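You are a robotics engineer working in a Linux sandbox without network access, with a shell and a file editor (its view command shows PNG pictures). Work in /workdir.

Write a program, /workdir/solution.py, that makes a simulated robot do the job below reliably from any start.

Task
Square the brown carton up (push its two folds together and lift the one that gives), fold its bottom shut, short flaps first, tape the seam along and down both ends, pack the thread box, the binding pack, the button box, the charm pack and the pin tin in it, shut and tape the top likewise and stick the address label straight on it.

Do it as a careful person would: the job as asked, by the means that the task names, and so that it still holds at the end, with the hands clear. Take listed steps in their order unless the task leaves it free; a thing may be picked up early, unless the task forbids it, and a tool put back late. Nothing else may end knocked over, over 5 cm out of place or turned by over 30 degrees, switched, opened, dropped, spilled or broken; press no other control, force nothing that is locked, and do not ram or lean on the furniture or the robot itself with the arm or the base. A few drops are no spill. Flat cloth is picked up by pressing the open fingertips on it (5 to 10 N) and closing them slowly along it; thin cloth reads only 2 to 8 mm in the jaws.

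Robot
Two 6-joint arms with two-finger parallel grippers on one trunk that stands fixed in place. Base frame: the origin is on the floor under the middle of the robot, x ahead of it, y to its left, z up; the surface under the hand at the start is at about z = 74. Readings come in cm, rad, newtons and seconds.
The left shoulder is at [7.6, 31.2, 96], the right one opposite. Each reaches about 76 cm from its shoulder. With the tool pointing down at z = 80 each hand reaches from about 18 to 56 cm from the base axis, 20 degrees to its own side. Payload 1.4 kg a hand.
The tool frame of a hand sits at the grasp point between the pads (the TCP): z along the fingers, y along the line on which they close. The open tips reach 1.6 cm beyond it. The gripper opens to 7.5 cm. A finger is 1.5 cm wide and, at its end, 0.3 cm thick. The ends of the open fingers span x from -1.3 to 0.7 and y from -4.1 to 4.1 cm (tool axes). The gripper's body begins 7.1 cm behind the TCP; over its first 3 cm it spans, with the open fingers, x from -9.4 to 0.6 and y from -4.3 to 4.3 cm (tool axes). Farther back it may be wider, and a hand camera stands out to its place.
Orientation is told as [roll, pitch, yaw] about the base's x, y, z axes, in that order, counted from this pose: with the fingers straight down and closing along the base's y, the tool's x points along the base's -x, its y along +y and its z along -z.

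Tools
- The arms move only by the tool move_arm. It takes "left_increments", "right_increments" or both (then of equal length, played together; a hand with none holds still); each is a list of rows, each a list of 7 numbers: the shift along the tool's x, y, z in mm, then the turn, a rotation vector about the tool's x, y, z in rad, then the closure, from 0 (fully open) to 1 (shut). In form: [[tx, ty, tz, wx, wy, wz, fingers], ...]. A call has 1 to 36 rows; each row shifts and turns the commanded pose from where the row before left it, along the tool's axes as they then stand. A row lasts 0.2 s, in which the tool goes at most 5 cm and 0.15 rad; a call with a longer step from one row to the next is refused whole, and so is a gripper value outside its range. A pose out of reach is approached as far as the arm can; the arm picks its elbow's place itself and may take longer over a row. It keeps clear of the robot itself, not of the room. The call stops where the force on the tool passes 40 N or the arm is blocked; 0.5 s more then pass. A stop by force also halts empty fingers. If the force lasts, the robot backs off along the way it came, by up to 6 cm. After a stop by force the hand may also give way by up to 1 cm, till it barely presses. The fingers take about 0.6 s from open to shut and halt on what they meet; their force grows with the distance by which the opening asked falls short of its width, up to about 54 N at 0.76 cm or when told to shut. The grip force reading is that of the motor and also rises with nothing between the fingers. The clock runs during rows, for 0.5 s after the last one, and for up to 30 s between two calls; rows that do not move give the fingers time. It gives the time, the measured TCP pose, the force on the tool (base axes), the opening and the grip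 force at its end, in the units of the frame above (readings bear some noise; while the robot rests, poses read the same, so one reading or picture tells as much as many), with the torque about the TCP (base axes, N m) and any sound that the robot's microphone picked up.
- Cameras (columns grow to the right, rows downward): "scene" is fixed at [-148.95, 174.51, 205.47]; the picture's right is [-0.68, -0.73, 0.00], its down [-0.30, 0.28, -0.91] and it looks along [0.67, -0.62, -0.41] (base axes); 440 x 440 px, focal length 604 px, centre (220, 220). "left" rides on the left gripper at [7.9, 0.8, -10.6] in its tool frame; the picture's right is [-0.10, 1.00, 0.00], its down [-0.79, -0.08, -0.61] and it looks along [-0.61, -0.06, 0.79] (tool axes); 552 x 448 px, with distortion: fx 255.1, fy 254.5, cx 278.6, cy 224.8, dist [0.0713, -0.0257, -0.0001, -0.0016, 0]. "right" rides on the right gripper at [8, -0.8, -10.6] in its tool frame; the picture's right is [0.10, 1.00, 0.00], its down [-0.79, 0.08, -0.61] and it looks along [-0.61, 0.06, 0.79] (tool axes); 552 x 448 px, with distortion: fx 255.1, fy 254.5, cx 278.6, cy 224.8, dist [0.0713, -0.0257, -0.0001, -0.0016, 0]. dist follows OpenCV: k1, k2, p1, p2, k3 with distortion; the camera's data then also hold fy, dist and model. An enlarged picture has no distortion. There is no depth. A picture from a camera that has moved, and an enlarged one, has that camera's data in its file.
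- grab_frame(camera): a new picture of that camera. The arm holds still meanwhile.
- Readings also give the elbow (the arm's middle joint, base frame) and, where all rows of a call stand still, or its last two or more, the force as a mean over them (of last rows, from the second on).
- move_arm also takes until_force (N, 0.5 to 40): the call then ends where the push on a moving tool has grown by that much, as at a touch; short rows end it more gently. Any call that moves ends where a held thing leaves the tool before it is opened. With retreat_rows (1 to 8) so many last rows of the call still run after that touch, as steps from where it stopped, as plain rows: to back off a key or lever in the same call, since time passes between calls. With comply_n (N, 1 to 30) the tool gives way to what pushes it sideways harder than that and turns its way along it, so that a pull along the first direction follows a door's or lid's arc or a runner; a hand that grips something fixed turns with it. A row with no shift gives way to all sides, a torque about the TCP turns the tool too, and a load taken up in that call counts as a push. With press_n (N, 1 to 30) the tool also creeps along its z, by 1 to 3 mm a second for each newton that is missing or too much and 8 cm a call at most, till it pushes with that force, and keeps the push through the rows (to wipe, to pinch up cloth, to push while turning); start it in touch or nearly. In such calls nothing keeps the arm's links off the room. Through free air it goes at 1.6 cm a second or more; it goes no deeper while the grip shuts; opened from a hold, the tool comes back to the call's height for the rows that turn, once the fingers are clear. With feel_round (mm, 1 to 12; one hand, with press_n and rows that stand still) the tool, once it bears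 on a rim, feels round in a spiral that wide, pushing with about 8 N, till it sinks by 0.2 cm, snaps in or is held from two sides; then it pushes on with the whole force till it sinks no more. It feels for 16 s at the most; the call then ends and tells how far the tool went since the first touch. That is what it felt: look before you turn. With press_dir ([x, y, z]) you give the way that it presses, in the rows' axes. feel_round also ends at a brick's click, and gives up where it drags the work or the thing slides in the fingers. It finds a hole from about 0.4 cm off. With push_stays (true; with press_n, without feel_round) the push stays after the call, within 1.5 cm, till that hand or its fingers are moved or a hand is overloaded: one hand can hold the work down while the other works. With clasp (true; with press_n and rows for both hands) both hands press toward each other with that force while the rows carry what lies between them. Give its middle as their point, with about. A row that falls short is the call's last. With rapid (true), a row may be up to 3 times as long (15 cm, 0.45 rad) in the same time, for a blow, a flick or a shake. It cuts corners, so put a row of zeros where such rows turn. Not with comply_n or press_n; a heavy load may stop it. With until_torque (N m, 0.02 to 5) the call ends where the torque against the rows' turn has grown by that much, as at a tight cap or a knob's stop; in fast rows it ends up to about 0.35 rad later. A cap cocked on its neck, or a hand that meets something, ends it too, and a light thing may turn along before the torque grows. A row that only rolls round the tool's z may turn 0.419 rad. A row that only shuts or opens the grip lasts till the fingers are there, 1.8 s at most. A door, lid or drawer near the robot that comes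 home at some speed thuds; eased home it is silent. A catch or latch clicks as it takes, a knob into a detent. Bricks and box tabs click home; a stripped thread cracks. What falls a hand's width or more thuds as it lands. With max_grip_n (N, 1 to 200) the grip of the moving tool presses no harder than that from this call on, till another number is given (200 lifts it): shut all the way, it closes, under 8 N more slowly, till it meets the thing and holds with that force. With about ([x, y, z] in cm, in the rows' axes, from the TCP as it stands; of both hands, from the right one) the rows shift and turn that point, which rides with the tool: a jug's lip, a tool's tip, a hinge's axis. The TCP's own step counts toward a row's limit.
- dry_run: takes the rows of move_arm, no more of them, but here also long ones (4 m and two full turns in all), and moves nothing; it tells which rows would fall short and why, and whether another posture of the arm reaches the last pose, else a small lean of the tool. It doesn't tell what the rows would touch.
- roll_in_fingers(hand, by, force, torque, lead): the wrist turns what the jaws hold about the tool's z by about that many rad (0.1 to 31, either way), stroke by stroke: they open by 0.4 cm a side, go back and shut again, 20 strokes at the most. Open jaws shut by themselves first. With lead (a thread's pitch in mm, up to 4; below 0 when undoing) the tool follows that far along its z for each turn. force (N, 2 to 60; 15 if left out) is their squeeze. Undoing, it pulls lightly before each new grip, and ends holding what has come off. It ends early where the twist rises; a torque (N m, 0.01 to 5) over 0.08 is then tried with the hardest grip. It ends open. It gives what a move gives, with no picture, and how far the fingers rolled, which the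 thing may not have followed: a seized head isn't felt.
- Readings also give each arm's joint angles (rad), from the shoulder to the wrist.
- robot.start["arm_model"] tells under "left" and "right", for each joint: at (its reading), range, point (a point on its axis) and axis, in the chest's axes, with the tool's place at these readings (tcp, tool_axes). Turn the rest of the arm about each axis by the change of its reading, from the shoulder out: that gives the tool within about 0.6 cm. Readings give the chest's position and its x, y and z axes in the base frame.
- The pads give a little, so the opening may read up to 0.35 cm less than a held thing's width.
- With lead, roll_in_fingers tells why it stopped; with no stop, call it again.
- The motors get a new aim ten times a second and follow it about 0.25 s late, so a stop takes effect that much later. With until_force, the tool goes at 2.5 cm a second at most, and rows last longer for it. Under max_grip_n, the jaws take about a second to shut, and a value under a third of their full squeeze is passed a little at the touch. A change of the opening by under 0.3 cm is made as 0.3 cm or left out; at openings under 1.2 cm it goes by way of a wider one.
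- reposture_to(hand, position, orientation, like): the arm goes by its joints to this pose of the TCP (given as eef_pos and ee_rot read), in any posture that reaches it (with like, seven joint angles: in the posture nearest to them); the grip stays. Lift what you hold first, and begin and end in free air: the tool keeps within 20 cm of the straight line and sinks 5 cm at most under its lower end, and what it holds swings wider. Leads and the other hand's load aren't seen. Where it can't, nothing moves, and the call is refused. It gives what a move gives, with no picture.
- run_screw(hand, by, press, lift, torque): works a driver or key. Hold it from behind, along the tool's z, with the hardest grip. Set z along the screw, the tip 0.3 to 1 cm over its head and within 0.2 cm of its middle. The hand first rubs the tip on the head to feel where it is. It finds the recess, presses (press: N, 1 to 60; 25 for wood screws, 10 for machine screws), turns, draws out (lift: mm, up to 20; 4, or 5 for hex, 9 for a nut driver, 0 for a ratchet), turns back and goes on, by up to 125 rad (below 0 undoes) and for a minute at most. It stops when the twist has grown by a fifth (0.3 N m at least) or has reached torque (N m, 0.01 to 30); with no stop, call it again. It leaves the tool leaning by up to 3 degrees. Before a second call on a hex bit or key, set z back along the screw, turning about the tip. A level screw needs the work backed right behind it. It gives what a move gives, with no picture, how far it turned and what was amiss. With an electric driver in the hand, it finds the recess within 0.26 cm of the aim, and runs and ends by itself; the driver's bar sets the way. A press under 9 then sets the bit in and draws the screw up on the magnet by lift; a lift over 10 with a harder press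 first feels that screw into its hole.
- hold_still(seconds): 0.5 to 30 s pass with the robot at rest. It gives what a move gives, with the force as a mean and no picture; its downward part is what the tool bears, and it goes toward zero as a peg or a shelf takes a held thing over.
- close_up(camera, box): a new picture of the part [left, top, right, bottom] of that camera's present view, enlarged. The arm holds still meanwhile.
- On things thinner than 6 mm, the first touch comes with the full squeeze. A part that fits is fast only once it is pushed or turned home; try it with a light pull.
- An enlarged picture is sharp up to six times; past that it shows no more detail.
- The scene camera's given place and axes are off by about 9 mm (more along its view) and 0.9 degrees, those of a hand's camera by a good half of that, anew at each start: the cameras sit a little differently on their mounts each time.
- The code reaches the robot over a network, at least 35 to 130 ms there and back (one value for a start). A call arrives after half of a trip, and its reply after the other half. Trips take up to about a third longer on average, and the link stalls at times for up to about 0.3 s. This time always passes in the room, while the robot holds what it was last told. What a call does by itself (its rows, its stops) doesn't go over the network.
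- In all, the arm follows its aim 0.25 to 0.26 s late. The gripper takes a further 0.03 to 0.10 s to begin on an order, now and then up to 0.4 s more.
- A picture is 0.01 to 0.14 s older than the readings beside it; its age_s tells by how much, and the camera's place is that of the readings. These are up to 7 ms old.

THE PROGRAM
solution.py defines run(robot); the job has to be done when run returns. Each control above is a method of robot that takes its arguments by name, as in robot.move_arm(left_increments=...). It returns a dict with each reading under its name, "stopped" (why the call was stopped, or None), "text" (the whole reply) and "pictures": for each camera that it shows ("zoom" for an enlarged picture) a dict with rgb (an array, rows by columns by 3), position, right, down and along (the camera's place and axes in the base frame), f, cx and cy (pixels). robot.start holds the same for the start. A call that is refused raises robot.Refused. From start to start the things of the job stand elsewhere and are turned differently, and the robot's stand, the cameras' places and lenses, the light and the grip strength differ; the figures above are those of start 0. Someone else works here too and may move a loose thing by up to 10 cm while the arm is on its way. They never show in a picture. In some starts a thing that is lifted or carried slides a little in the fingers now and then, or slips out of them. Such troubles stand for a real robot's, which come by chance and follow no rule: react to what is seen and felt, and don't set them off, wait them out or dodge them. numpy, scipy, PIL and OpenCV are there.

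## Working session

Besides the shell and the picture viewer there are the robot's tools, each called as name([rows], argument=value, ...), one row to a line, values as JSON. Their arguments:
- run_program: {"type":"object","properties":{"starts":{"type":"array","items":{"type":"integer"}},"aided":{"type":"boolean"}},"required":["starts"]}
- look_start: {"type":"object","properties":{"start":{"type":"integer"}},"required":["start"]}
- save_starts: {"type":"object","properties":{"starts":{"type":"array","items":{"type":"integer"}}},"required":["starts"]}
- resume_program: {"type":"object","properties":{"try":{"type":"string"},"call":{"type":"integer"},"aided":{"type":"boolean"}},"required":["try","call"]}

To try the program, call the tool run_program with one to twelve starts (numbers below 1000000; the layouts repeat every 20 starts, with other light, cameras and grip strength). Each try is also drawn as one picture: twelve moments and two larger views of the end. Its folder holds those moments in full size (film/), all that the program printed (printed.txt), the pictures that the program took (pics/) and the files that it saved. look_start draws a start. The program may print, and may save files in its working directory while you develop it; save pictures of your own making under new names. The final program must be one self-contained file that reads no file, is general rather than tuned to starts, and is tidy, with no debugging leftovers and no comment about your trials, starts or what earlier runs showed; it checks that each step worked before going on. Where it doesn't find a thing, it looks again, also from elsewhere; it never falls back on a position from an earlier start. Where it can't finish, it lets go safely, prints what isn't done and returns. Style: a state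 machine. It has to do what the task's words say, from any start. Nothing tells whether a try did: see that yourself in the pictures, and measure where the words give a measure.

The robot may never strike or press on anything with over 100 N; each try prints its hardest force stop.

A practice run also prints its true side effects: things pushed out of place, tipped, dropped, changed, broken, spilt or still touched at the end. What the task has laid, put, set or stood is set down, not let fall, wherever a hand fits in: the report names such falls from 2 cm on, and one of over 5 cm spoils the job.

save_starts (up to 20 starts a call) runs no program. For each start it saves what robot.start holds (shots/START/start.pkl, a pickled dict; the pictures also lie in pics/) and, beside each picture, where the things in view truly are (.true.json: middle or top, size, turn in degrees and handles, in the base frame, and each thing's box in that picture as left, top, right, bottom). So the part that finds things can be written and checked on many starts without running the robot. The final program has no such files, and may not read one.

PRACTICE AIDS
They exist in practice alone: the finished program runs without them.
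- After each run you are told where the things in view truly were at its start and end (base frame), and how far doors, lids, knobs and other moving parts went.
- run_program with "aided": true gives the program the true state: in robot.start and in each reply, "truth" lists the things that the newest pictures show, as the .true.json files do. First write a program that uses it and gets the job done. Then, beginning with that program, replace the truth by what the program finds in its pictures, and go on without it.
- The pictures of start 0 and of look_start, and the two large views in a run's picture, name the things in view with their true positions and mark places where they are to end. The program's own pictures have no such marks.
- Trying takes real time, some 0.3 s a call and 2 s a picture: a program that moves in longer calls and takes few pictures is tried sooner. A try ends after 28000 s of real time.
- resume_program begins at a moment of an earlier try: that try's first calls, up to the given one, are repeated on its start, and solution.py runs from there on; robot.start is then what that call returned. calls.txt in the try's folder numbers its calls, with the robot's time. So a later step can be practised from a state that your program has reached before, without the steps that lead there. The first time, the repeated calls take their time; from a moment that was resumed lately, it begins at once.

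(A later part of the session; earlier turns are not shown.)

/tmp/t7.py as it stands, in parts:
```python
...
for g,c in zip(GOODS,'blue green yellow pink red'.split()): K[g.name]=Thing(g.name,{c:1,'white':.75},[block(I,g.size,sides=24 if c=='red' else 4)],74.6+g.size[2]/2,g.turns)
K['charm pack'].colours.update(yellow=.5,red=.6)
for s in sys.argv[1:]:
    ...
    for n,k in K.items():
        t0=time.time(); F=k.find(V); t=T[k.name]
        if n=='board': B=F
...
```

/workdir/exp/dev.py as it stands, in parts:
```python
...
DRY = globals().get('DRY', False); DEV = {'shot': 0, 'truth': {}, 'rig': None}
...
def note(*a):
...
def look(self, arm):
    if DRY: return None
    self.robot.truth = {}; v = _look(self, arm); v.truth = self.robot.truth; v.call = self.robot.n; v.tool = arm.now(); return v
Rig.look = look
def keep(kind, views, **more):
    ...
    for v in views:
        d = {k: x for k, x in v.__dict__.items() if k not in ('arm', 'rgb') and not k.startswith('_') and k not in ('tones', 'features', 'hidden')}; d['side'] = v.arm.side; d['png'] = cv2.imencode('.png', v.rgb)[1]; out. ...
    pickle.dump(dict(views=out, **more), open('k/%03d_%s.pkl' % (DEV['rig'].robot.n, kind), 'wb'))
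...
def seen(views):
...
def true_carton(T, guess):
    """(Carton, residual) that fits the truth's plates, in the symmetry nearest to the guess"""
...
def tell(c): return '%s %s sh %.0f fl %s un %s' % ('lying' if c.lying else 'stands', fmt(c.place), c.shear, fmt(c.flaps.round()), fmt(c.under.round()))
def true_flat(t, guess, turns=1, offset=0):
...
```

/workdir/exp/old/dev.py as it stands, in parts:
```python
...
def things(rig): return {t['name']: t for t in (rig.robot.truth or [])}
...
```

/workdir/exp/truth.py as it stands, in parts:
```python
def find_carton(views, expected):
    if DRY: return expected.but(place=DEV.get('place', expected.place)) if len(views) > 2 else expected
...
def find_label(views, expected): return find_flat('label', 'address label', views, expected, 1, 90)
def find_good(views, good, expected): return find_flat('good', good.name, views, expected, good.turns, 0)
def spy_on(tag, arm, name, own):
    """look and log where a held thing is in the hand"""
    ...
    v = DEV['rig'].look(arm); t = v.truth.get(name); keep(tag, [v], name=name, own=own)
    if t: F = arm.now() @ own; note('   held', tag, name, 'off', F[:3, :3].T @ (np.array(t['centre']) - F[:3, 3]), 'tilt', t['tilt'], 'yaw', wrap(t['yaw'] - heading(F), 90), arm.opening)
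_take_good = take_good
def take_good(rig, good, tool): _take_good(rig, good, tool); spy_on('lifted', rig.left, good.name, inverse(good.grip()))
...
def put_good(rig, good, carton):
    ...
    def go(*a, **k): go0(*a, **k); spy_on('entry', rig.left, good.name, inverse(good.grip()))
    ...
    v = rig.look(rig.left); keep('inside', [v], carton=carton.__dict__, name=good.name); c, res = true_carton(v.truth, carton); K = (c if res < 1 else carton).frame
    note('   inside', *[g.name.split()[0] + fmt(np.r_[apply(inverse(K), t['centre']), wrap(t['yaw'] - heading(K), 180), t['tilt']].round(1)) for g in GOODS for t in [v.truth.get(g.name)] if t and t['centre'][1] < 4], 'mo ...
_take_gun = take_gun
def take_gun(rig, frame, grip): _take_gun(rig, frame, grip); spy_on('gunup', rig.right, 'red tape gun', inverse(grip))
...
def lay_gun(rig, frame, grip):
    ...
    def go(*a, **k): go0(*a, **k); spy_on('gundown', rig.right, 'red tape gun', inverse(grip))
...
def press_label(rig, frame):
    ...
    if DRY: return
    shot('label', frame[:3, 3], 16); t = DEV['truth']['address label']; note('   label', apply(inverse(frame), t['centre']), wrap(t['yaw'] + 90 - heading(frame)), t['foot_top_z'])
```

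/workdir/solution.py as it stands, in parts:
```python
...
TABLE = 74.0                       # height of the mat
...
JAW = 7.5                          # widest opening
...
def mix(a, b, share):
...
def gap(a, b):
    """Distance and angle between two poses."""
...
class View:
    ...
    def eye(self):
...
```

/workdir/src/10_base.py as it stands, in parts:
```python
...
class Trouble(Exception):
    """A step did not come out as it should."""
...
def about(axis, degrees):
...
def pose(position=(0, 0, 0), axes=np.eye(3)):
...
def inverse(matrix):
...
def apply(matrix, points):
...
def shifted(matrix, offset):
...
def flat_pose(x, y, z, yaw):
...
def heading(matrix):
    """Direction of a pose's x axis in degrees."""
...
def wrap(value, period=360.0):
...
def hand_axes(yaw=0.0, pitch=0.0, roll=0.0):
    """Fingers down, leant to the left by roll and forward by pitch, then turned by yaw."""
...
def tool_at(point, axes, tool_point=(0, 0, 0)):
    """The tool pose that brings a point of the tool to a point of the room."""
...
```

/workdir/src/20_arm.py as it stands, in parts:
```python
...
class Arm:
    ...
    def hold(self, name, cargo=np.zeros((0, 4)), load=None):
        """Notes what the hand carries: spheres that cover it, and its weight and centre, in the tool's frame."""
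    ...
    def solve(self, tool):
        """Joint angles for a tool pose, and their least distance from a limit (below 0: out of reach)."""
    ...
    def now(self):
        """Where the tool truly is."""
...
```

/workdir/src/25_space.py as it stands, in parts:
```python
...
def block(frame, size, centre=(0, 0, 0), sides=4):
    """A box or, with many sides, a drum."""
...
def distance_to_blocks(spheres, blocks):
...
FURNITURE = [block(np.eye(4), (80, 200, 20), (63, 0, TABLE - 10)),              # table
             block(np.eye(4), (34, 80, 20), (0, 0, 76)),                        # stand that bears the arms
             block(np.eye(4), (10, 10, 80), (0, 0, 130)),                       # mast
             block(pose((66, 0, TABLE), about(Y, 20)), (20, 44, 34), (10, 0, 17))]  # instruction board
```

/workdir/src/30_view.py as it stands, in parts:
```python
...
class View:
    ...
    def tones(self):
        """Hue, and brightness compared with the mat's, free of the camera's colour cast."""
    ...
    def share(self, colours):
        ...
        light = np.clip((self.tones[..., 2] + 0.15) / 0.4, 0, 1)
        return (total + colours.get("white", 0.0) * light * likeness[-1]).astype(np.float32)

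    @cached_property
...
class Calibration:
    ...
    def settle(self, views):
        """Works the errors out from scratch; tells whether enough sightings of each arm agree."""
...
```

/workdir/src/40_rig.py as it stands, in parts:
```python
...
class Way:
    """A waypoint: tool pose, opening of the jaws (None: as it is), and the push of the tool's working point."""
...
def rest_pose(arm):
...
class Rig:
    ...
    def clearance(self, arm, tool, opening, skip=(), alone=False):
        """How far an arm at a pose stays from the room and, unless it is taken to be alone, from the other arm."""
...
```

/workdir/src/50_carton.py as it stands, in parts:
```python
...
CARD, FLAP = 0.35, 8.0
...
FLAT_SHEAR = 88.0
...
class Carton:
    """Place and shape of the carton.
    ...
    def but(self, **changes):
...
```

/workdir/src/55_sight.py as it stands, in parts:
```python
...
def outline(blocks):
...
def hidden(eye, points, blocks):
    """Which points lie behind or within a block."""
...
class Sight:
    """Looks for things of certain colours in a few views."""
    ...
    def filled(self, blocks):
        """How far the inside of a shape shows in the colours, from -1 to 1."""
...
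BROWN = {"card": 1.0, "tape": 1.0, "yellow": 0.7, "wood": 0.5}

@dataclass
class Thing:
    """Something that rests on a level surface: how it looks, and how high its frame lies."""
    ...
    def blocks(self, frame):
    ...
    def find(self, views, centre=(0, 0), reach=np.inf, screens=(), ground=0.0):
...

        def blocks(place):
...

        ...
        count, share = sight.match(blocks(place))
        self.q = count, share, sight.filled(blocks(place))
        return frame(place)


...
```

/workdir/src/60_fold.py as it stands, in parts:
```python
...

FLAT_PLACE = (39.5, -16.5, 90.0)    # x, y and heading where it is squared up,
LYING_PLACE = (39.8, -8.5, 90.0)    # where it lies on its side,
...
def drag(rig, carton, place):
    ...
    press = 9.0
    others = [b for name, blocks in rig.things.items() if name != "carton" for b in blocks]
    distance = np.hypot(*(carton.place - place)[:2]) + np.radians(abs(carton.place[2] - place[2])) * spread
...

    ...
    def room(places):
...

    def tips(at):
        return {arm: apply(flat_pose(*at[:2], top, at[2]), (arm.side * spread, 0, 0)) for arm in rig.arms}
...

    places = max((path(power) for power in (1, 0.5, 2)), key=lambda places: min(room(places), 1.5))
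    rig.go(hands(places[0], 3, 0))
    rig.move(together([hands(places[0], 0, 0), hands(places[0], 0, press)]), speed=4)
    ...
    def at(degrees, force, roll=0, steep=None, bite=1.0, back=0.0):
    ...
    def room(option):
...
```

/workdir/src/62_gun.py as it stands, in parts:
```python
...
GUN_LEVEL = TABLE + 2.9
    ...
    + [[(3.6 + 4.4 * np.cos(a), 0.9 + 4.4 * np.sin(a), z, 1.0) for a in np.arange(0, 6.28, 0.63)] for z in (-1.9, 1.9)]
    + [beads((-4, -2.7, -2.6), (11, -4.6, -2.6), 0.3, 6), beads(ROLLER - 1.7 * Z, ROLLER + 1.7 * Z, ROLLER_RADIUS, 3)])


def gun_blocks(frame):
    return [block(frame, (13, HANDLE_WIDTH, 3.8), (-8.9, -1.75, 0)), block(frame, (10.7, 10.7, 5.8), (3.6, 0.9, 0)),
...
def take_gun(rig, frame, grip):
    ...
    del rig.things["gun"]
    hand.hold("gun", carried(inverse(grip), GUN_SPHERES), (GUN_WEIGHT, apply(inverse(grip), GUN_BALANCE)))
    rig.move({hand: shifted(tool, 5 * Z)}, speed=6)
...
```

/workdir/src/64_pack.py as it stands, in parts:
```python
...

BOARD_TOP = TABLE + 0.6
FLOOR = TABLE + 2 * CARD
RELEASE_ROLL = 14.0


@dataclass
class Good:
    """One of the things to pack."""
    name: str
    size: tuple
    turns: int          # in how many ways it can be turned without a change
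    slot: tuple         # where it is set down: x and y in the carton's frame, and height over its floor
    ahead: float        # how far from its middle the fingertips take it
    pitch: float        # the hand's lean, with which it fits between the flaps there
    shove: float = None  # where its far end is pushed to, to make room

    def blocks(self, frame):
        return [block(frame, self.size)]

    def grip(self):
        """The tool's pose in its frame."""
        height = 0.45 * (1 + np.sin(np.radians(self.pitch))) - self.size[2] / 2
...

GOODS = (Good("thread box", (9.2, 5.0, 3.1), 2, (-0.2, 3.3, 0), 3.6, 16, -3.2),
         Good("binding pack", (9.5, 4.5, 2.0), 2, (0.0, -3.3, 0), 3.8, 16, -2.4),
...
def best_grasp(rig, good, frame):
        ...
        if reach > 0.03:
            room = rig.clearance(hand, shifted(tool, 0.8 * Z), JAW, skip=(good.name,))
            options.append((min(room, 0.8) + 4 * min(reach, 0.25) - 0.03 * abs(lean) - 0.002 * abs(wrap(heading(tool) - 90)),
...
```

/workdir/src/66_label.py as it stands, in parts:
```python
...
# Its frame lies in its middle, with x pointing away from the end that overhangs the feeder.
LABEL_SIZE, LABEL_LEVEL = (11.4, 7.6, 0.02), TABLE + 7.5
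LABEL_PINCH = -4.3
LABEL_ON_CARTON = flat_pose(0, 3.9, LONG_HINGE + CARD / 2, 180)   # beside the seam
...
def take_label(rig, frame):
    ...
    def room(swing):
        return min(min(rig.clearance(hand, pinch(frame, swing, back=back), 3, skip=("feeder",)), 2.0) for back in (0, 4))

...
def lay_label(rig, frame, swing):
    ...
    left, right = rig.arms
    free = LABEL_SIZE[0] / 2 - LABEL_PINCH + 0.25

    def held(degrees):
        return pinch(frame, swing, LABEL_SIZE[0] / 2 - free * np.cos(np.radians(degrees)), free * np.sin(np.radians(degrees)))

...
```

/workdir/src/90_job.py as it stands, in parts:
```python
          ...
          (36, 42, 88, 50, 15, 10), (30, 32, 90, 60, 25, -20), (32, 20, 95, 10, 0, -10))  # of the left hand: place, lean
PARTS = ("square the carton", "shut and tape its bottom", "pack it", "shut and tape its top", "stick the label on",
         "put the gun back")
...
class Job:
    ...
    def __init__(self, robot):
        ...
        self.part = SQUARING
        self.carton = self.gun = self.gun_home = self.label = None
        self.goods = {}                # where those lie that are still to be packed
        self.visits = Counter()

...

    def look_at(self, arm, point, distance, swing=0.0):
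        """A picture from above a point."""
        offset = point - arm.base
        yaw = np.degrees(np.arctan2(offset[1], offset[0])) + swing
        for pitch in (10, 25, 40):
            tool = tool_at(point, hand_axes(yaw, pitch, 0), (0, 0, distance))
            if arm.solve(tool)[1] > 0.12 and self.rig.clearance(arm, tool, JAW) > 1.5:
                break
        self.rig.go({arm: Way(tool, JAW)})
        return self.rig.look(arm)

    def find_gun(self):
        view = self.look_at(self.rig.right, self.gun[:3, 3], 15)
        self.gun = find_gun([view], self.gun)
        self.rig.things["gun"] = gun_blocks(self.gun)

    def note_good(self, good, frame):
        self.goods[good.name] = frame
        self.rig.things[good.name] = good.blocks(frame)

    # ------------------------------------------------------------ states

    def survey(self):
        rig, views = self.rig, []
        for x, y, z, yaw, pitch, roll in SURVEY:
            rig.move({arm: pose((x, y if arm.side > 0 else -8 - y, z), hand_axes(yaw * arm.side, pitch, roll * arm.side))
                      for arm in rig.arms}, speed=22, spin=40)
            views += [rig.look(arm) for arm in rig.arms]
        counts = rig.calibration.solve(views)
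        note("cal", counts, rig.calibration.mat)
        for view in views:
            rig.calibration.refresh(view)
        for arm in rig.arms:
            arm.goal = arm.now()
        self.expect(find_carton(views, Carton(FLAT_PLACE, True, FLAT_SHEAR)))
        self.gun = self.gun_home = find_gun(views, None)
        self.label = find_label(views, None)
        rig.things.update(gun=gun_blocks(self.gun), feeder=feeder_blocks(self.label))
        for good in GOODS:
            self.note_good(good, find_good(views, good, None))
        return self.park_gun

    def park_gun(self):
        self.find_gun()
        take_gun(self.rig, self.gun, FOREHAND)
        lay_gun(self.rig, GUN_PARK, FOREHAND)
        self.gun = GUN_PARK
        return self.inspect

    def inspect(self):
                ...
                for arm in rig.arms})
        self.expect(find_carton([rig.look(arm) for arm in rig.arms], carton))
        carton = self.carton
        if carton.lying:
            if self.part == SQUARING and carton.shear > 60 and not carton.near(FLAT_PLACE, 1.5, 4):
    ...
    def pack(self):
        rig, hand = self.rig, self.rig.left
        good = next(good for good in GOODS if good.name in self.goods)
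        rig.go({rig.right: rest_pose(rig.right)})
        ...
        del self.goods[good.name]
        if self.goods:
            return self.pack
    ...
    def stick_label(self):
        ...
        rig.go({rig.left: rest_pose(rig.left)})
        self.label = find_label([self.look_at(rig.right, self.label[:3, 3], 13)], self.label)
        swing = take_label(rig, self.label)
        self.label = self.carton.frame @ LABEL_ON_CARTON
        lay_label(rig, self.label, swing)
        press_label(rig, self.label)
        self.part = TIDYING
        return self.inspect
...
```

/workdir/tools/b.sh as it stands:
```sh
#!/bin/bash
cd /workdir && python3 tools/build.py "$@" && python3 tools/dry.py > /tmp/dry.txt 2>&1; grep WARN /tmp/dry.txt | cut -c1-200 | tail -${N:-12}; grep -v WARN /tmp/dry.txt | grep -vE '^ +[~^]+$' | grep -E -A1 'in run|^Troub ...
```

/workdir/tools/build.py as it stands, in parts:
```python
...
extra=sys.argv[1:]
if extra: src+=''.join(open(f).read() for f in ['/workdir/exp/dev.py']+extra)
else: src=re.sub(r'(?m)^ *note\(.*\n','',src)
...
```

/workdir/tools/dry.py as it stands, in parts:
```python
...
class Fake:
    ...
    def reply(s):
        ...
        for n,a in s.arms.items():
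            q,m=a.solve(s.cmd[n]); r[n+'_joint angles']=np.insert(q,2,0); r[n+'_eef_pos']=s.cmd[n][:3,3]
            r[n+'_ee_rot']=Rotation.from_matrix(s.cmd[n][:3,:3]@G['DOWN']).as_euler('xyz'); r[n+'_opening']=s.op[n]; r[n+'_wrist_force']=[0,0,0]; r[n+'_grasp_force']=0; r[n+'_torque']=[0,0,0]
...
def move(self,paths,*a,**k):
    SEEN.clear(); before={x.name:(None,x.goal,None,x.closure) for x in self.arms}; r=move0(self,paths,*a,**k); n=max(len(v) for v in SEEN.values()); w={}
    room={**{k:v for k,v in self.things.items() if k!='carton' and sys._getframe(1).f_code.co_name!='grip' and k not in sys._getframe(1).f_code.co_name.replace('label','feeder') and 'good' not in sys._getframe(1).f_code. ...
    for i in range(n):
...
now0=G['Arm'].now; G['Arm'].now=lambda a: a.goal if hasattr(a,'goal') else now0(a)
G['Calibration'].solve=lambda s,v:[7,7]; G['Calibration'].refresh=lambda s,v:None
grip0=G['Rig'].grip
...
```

View /workdir/v/a.png

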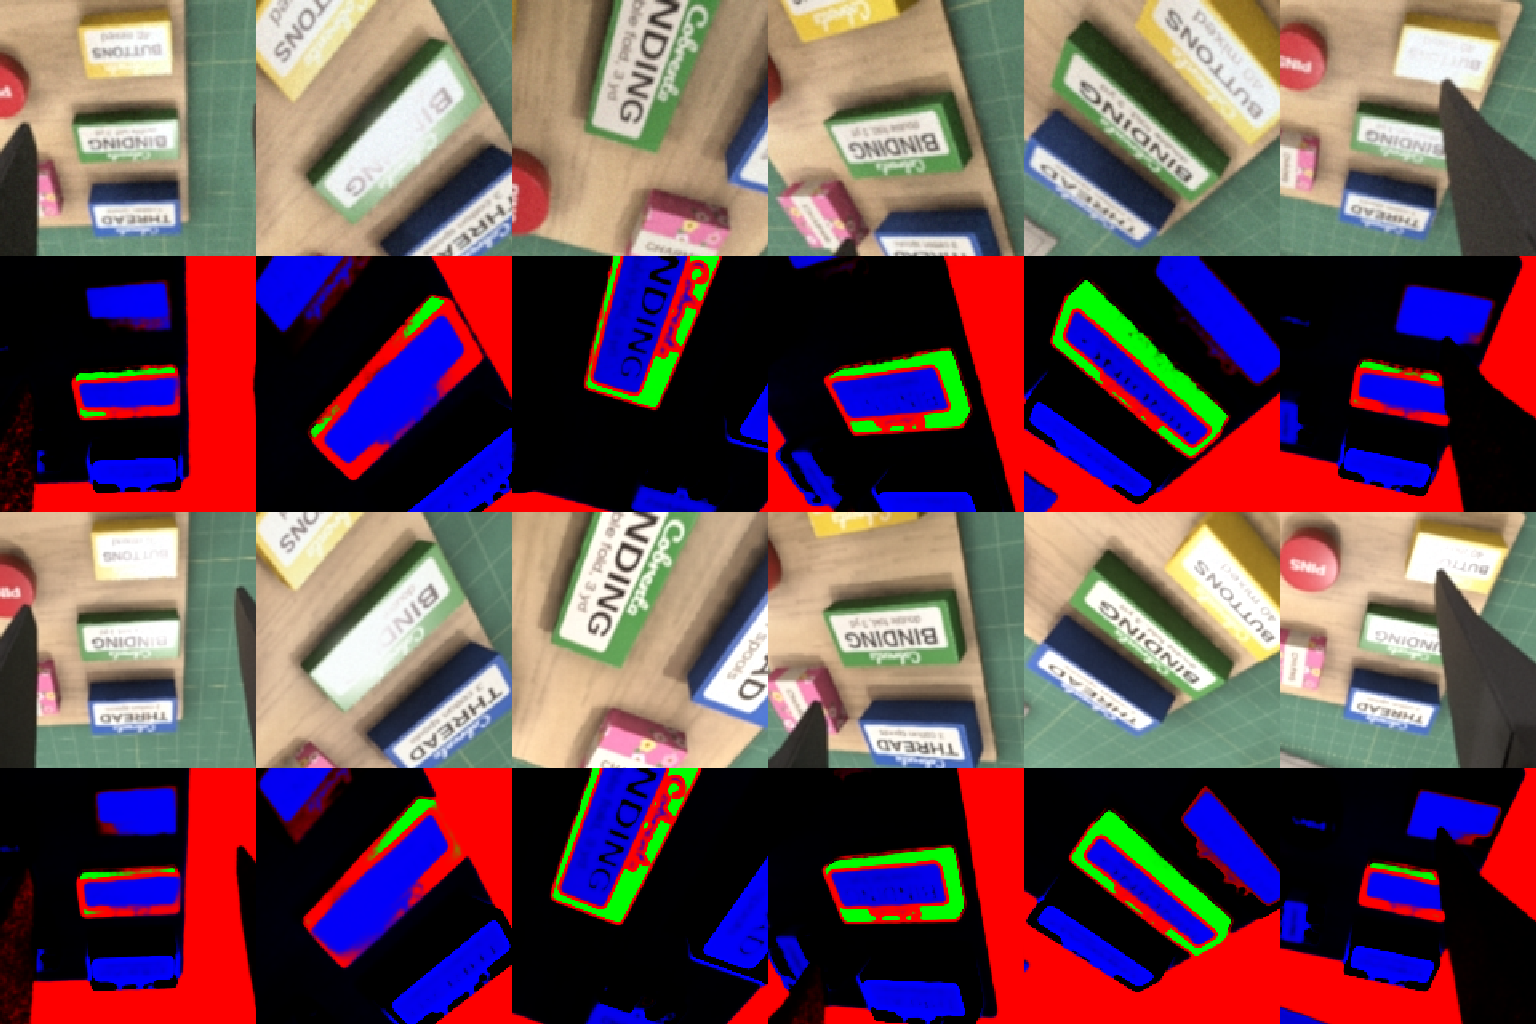

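```bash
cd /workdir && python3 - <<'EOF'
p='src/30_view.py'; s=open(p).read()
s=s.replace('''        return (total + colours.get("white", 0.0) * light * likeness[-1]).astype(np.float32)
''','''        total += colours.get("white", 0.0) * light * likeness[-1]
        total += colours.get("light green", 0.0) * np.clip(self.tones[..., 2] / 0.25 - 0.4, 0, 1) * likeness[:2].sum(0)
        return total.astype(np.float32)
''')
open(p,'w').write(s)
EOF
sed -i "s/^K\['charm pack'\].colours.update(yellow=.5,red=.6)/&; K['binding pack'].colours.update({'light green':1})/; s/F=k.find(V);/F=k.find(V) if n in('gun','label','board') else k.find(V,B[:2,3],19);/" /tmp/t7.py; python3 /tmp/t7.py 16 5 9 2 | grep -E "binding|button"
```

```text
16 binding pack [0.39 0.46 0.  ] -0.5 [451.     0.87   0.5 ] 1.1s
16 button box [ 0.32  0.39 -0.  ] 0.3 [353.     0.87   0.44] 1.0s
   k/250_good.pkl binding pack [0.28 0.49 0.  ] 0.2 [54.    0.91  0.8 ] 0.1s
   k/252_good.pkl binding pack [0.32 0.58 0.  ] -0.3 [46.    0.9   0.59] 0.1s
   k/271_good.pkl button box [ 0.36  0.38 -0.  ] 0.1 [69.    0.91  0.62] 0.1s
5 binding pack [0.   0.14 0.  ] -0.1 [470.     0.9    0.76] 1.0s
5 button box [-0.03  0.11 -0.  ] 0.1 [351.     0.9    0.63] 1.1s
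   k/271_good.pkl binding pack [-0.01  0.29  0.  ] -0.2 [44.    0.9   0.61] 0.1s
   k/290_good.pkl button box [-0.    0.06 -0.  ] 0.0 [69.    0.91  0.52] 0.1s
9 binding pack [-0.77 -0.11  0.  ] -0.6 [449.     0.89   0.81] 1.2s
9 button box [-0.86 -0.06 -0.  ] -0.1 [417.     0.89   0.57] 1.2s
2 binding pack [ 0.75 -0.22  0.  ] -0.4 [416.     0.87   0.79] 1.0s
2 button box [ 0.67 -0.26 -0.  ] -0.2 [290.     0.86   0.43] 1.0s
```

```bash
cd /workdir && python3 - <<'EOF'
def sub(p, *pairs):
    s=open(p).read()
    for a,b in pairs:
        assert s.count(a)==1,(p,a,s.count(a))
        s=s.replace(a,b)
    open(p,'w').write(s)
open('/workdir/tools/sub.py','w').write('''def sub(p, *pairs):
    s=open(p).read()
    for a,b in pairs:
        assert s.count(a)==1,(p,a,s.count(a))
        s=s.replace(a,b)
    open(p,'w').write(s)
def swap(p, a, b, new):
    s=open(p).read(); i=s.index(a); j=s.index(b,i) if b else len(s); open(p,'w').write(s[:i]+new+s[j:])
''')
exec(open('tools/sub.py').read())
sub('src/55_sight.py',('''        self.q = count, share, sight.filled(blocks(place))
        return frame(place)
''','''        note("   find", self.name, place, count, share, sight.filled(blocks(place)))
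        return frame(place) if count > 30 and share > 0.72 and sight.filled(blocks(place)) > 0.2 else None
'''))
sub('src/62_gun.py',('''def gun_blocks(frame):''','''GUN = Thing("tape gun", {"red": 1.0, "tape": 1.0}, [block(np.eye(4), (12.8, 1.85, 3), (-8.8, -1.75, 0)),
                                                   block(np.eye(4), (10.6, 10.6, 4.7), (3.6, 0.95, 0.2), 24)], GUN_LEVEL, 1)


def gun_blocks(frame):'''),('ROLLER_RADIUS, 3)])\n\n\nGUN =','ROLLER_RADIUS, 3)])\nGUN ='))
swap('src/64_pack.py','BOARD_TOP','    def grip(self)','''FLOOR = TABLE + 2 * CARD
RELEASE_ROLL = 14.0
BOARD_THICKNESS = 0.6
BOARD = Thing("order board", {"wood": 1.0, "card": 0.3, "white": 0.7, "yellow": 0.5, "red": 0.5, "pink": 0.5, "blue": 0.5,
                              "green": 0.5}, [block(np.eye(4), (20, 26, BOARD_THICKNESS))], TABLE + BOARD_THICKNESS / 2, 2)


class Good(Thing):
    """One of the things to pack."""

    def __init__(self, name, colours, size, turns, slot, ahead, pitch, shove=None):
        shape = [block(np.eye(4), size, sides=max(turns, 4))]
        super().__init__(name, {**colours, "white": 0.75}, shape, TABLE + size[2] / 2, turns)
        self.size = size
        self.slot = slot      # where it is set down: x and y in the carton's frame, and height over its floor
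        self.ahead = ahead    # how far from its middle the fingertips take it
        self.pitch = pitch    # the hand's lean, with which it fits between the flaps there
        self.shove = shove    # where its far end is pushed to, to make room

''')
swap('src/64_pack.py','GOODS = (','ENTRY =','''GOODS = (Good("thread box", {"blue": 1}, (9.2, 5.0, 3.1), 2, (-0.2, 3.3, 0), 3.6, 16, -2.4),
         Good("binding pack", {"green": 1, "light green": 1}, (9.5, 4.5, 2.0), 2, (0.0, -3.3, 0), 3.8, 16, -2.4),
         Good("button box", {"yellow": 1}, (6.8, 4.2, 2.6), 2, (-7.4, -3.3, 0), -0.9, 34),
         Good("charm pack", {"pink": 1, "red": 0.6, "yellow": 0.5}, (5.6, 5.6, 2.4), 4, (-1.2, -3.0, 2.0), 2.2, 16),
         Good("pin tin", {"red": 1}, (5.4, 5.4, 2.3), 24, (-7.2, 3.1, 0), -0.3, 35))
''')
sub('src/64_pack.py',('skip=(good.name,))','skip=(good.name, BOARD.name))'))
sub('src/66_label.py',('''LABEL_SIZE, LABEL_LEVEL = (11.4, 7.6, 0.02), TABLE + 7.5
''','''LABEL_LENGTH = 11.4
LABEL = Thing("address label", {"white": 1.0}, [block(np.eye(4), (11.6, 7.7, 0.02))], TABLE + 7.5, 2)
'''),('free = LABEL_SIZE[0] / 2','free = LABEL_LENGTH / 2'),('swing, LABEL_SIZE[0] / 2','swing, LABEL_LENGTH / 2'))
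swap('src/60_fold.py','    others = [b for name','    def tips(at)','''    others = FURNITURE[1:] + [b for name, blocks in rig.things.items() if name != "carton" for b in blocks]
    rim = outline(carton.but(place=(0, 0, 0)).blocks()[4:])[::3]

    def path(detour):
        """It moves aside by the detour, turns there, and moves back."""
        shift = np.r_[detour, 0]
        corners = [carton.place, mix(carton.place, place, 0.05) + shift, mix(carton.place, place, 0.95) + shift, place]
        return [carton.place] + [mix(a, b, share) for a, b in zip(corners, corners[1:]) for count in
                                 [1 + int((np.hypot(*(b - a)[:2]) + np.radians(abs(b - a)[2]) * spread) / 2.5)]
                                 for share in np.arange(1, count + 1) / count]

    def merit(detour):
        points = np.vstack([apply(flat_pose(*at[:2], 0, at[2]), rim) for at in path(detour)[1:-1]])
        return min(distance_to_blocks(np.c_[points, np.zeros(len(points))], others), 1.5) - 0.05 * np.hypot(*detour)

''')
sub('src/60_fold.py',('''    places = max((path(power) for power in (1, 0.5, 2)), key=lambda places: min(room(places), 1.5))
''','''    detour = max(product(np.arange(-4.5, 2, 1.5), np.arange(-4.5, 5, 1.5)), key=merit)
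    note("drag", detour, merit(detour))
    places = path(detour)
'''))
swap('src/90_job.py','    def look_at(','    def park_gun','''    def look_at(self, arm, point, distance, swing=0.0):
        """A picture from above a point."""
        offset = point - arm.base
        yaw = np.degrees(np.arctan2(offset[1], offset[0])) + swing
        for more, aside, pitch in product((0, 5, 10), (0, 25, -25), (10, 25, 0, 40)):
            tool = tool_at(point, hand_axes(yaw + aside, pitch, 0), np.array([0.15, 0, 1]) * (distance + more))
            if arm.solve(tool)[1] > 0.12 and self.rig.clearance(arm, tool, JAW) > 1.5:
                self.rig.go({arm: Way(tool, JAW)})
                break
        return self.rig.look(arm)

    def find(self, thing, views, centre=(0, 0), reach=np.inf):
        """Notes where a thing lies, if the views show it."""
        frame = thing.find(views, centre, reach, ground=BOARD_THICKNESS if thing in GOODS else 0.0)
        if frame is not None and thing in GOODS and hidden(frame[:3, 3], frame[None, :3, 3] - 9 * Z,
                                                           self.rig.things[BOARD.name]).sum() == 0:
            frame = thing.find(views, frame[:3, 3], 2)
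        if frame is not None:
            self.put(thing, frame)
        return frame is not None

    def put(self, thing, frame):
        if thing is LABEL and frame[0, 0] < 0:
            frame = frame @ pose(axes=about(Z, 180))
        self.places[thing.name] = frame
        self.rig.things[thing.name] = {GUN.name: gun_blocks, LABEL.name: feeder_blocks}.get(thing.name, thing.blocks)(frame)

    def seek(self, thing, arm, distance=15):
        """Looks for a thing where it was, then from higher up and from elsewhere; returns its frame."""
        point, views = self.places[thing.name][:3, 3], []
        for more, swing, shift in LOOKS:
            views.append(self.look_at(arm, point + shift, distance + more, swing))
            if self.find(thing, views[-1:], point, 14) or len(views) > 2 and self.find(thing, views):
                return self.places[thing.name]
        raise Trouble("the %s is nowhere to be seen" % thing.name)

    # ------------------------------------------------------------ states

    def survey(self):
        rig, views = self.rig, []
        shift = np.array([0, 0, 1.5]) * (self.visits[SQUARING, len(GOODS), "survey"] - 1)
        for x, y, z, yaw, pitch, roll in SURVEY:
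            rig.move({arm: pose((x, y if arm.side > 0 else -8 - y, z) + shift, hand_axes(yaw * arm.side, pitch, roll * arm.side))
                      for arm in rig.arms}, speed=22, spin=40)
            views += [rig.look(arm) for arm in rig.arms]
        settled = rig.calibration.settle(views)
        for arm in rig.arms:
            arm.goal = arm.now()
        if not settled:
            raise Trouble("the mat's grid does not show clearly")
        carton, (_, share) = fit_carton(Sight(views, BROWN), Carton(FLAT_PLACE, True, FLAT_SHEAR), 14, 48)
        if share < 0.7 or not all(self.find(thing, views) for thing in (GUN, LABEL, BOARD)):
            raise Trouble("not all things show")
        if not all(self.find(good, views, self.places[BOARD.name][:3, 3], 19) or self.find(good, views) for good in GOODS):
            raise Trouble("not all goods show")
        self.expect(carton)
        self.gun_home = self.places[GUN.name]
        return self.park_gun

''')
sub('src/90_job.py',('''        self.find_gun()
        take_gun(self.rig, self.gun, FOREHAND)
        lay_gun(self.rig, GUN_PARK, FOREHAND)
        self.gun = GUN_PARK
''','''        take_gun(self.rig, self.seek(GUN, self.rig.right), FOREHAND)
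        lay_gun(self.rig, GUN_PARK, FOREHAND)
        self.put(GUN, GUN_PARK)
'''),('''        self.find_gun()
        take_gun(rig, self.gun, BACKHAND)
''','''        take_gun(rig, self.seek(GUN, rig.right), BACKHAND)
'''),('''        self.gun = GUN_PARK
        self.part += 1''','''        self.put(GUN, GUN_PARK)
        self.part += 1'''),('''        self.find_gun()
        take_gun(self.rig, self.gun, FOREHAND)
''','''        take_gun(self.rig, self.seek(GUN, self.rig.right), FOREHAND)
'''),('''        self.expect(find_carton([rig.look(arm) for arm in rig.arms], carton))
        carton = self.carton
''','''        carton, (_, share) = fit_carton(Sight([rig.look(arm) for arm in rig.arms], BROWN), carton, 12, 32)
        if share < 0.6:
            raise Trouble("the carton does not look as it should")
        self.expect(carton)
'''),('''        self.carton = self.gun = self.gun_home = self.label = None
        self.goods = {}                # where those lie that are still to be packed
''','''        self.carton = self.gun_home = None
        self.places = {}               # the frame of each thing, as last seen
        self.goods = list(GOODS)       # those still to be packed
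'''),('''        self.label = find_label([self.look_at(rig.right, self.label[:3, 3], 13)], self.label)
        swing = take_label(rig, self.label)
        self.label = self.carton.frame @ LABEL_ON_CARTON
        lay_label(rig, self.label, swing)
        press_label(rig, self.label)
''','''        swing = take_label(rig, self.seek(LABEL, rig.right, 13))
        frame = self.carton.frame @ LABEL_ON_CARTON
        lay_label(rig, frame, swing)
        press_label(rig, frame)
'''),('PARTS = (','''LOOKS = ((0, 0, 0 * X), (8, 30, 0 * X), (8, -30, -8 * X), (10, 0, 12 * Y), (10, 0, -12 * Y))  # farther, swung, shifted
PARTS = ('''))
swap('src/90_job.py','        good = next(good','        if self.goods:','''        good = self.goods[0]
        rig.go({rig.right: rest_pose(rig.right)})
        view = self.look_at(hand, np.mean([self.places[other.name][:3, 3] for other in self.goods], 0), 20)
        for other in self.goods:
            self.find(other, [view], self.places[other.name][:3, 3], 12)
        for _ in range(4):
            known = self.places[good.name]
            rig.go({hand: Way(shifted(best_grasp(rig, good, known), 7 * Z), JAW)})
            if not self.find(good, [rig.look(hand)], known[:3, 3], 12):
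                self.seek(good, hand)
            elif gap(known, self.places[good.name])[0] < 1.0:
                break
        tool = best_grasp(rig, good, self.places[good.name])
        rig.go({hand: Way(shifted(tool, 5 * Z), JAW)})
        take_good(rig, good, tool)
        put_good(rig, good, self.carton)
        self.goods.remove(good)
''')
for p in ('src/62_gun.py',):
    s=open(p).read().replace('rig.things["gun"]','rig.things[GUN.name]').replace('hand.hold("gun"','hand.hold(GUN.name'); open(p,'w').write(s)
sub('src/66_label.py',('skip=("feeder",)','skip=(LABEL.name,)'))
sub('src/55_sight.py',('@dataclass\nclass Thing','@dataclass(eq=False)\nclass Thing'))

# dev side
sub('exp/dev.py',("('tones', 'features', 'hidden')","('tones', 'clear')"),("    if DRY: return None\n    self.robot.truth","    if DRY: return None\n    self.robot.truth"))
swap('exp/truth.py','def find_carton','def spy_on','''TRUE = {'tape gun': 'red tape gun'}
DEV['off'] = np.zeros(3)
_fit_carton = fit_carton
def fit_carton(sight, guess, reach, turn_by):
    if DRY: return (guess.but(place=DEV.get('place', guess.place)) if len(sight) > 2 else guess), (99, 1.0)
    c, q = _fit_carton(sight, guess, reach, turn_by); t, res = true_carton(seen(sight.views), guess)
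    keep('carton', sight.views, guess=guess.__dict__, true=t and t.__dict__, res=res, found=c.__dict__)
    if t and len(sight.views) > 6: DEV['off'] = np.r_[(c.place - t.place)[:2], 0]; note('frame off', DEV['off'])
    note('carton', tell(c), 'q', q, *(('| err', c.place - t.place - DEV['off'], 'sh %.0f' % (c.shear - t.shear), (c.flaps - t.flaps).round(), 'res', res) if t else ()))
    return c, q
if DRY: Sight = lambda views, *a: views
_find = Thing.find
def find(self, views, centre=(0, 0), reach=np.inf, screens=(), ground=0.0):
    name = TRUE.get(self.name, self.name)
    if DRY: return true_flat(DEV['truth'][name], None, 1, 90 * (self is LABEL)) if len(views) > 2 else DEV['job'].places[self.name]
    global note; keepnote = note; said = []; note = lambda *a: said.extend(a)
    try: f = _find(self, views, centre, reach, screens, ground)
    finally: note = keepnote
    t = seen(views).get(name); e = None if f is None or not t else np.r_[f[:3, 3] - t['centre'] - DEV['off'], wrap(heading(f) - t['yaw'] - 90 * (self is LABEL), 360 / self.turns) * (self.turns < 9)]
    odd = f is None or e is None or np.abs(e / (.35, .35, .2, 2.5)).max() > 1
    if len(views) < 6 and (odd or self in (GUN, LABEL)): keep('find', views, name=self.name, centre=centre, reach=reach, ground=ground)
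    if odd or self in (GUN, LABEL): note(*said, 'NONE' if f is None else '', 'err', e, *(('true', t['centre'], t['yaw'], 'tilt', t['tilt']) if odd and t else ()))
    return f
Thing.find = find
_init = Job.__init__
def init(self, robot): _init(self, robot); DEV['job'] = self
Job.__init__ = init
''')
sub('exp/truth.py',("np.array(t['centre']) - F[:3, 3]","np.array(t['centre']) + DEV['off'] - F[:3, 3]"),("K[:3, 3] - carton.frame[:3, 3])","K[:3, 3] + DEV['off'] - carton.frame[:3, 3])"),("apply(inverse(frame), t['centre'])","apply(inverse(frame), t['centre'] + DEV['off'])"))
sub('tools/dry.py',("G['Calibration'].solve=lambda s,v:[7,7]; G['Calibration'].refresh=lambda s,v:None","G['Calibration'].settle=lambda s,v:True"),("a.solve(s.cmd[n]); r","a.solve(a.seat@s.cmd[n]); r"),("k not in sys._getframe(1).f_code.co_name.replace('label','feeder')","k.split()[-1] not in sys._getframe(1).f_code.co_name"))
EOF
for s in 16 9 2 5; do S=$s N=8 tools/b.sh exp/truth.py; grep drag /tmp/dry/log.txt; done
```

```text
WARN [('square', 1846), ('square_up', 1204)] {'left pin tin': 0.1}
WARN [('square', 1846), ('square_up', 1207)] {'left pin tin': 0.1}
WARN [('square', 1846), ('square_up', 1208)] {'left pin tin': 0.1}
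WARN [('travel_dev', 2005), ('travel', 787)] {'right eased6': -5.0}
WARN [('press_label', 2091), ('press_label', 1694)] {'left eased6': 0.6}
WARN [('press_label', 1696), ('lift_off', 1134)] {'left eased6': 0.6}
dry ok, t=1027
377 drag (0 0) 1.50
WARN [('travel_dev', 2005), ('travel', 787)] {'right eased6': 0.0}
WARN [('press_label', 2091), ('press_label', 1694)] {'left eased6': 0.6}
WARN [('press_label', 1696), ('lift_off', 1134)] {'left eased6': 0.6}
dry ok, t=1055
21 drag (-1.5 1.5) 0.68
391 drag (0 0) 1.50
WARN [('square', 1846), ('square_up', 1204)] {'left pin tin': 0.1}
WARN [('square', 1846), ('square_up', 1207)] {'left pin tin': 0.1}
WARN [('square', 1846), ('square_up', 1208)] {'left pin tin': 0.1}
WARN [('travel_dev', 2005), ('travel', 787)] {'right eased6': -5.0}
WARN [('press_label', 2091), ('press_label', 1694)] {'left eased6': 0.6}
WARN [('press_label', 1696), ('lift_off', 1134)] {'left eased6': 0.6}
dry ok, t=1047
21 drag (0 0) 1.50
390 drag (0 0) 1.50
WARN [('square', 1846), ('square_up', 1204)] {'left pin tin': 0.1}
WARN [('square', 1846), ('square_up', 1207)] {'left pin tin': 0.1}
WARN [('square', 1846), ('square_up', 1208)] {'left pin tin': 0.1}
WARN [('travel_dev', 2005), ('travel', 787)] {'right eased6': 0.0}
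dry ok, t=1055
21 drag (0 0) 0.93
391 drag (0 0) 1.50
```

```bash
cd /workdir && sed -i 's/^FLAT_PLACE = (39.5, -16.5, 90.0)/FLAT_PLACE = (39.5, -17.0, 90.0)/' src/60_fold.py && S=9 N=3 tools/b.sh exp/truth.py
```

```text
WARN [('travel_dev', 2005), ('travel', 787)] {'right eased6': 0.0}
WARN [('press_label', 2091), ('press_label', 1694)] {'left eased6': 0.6}
WARN [('press_label', 1696), ('lift_off', 1134)] {'left eased6': 0.6}
dry ok, t=1060
```

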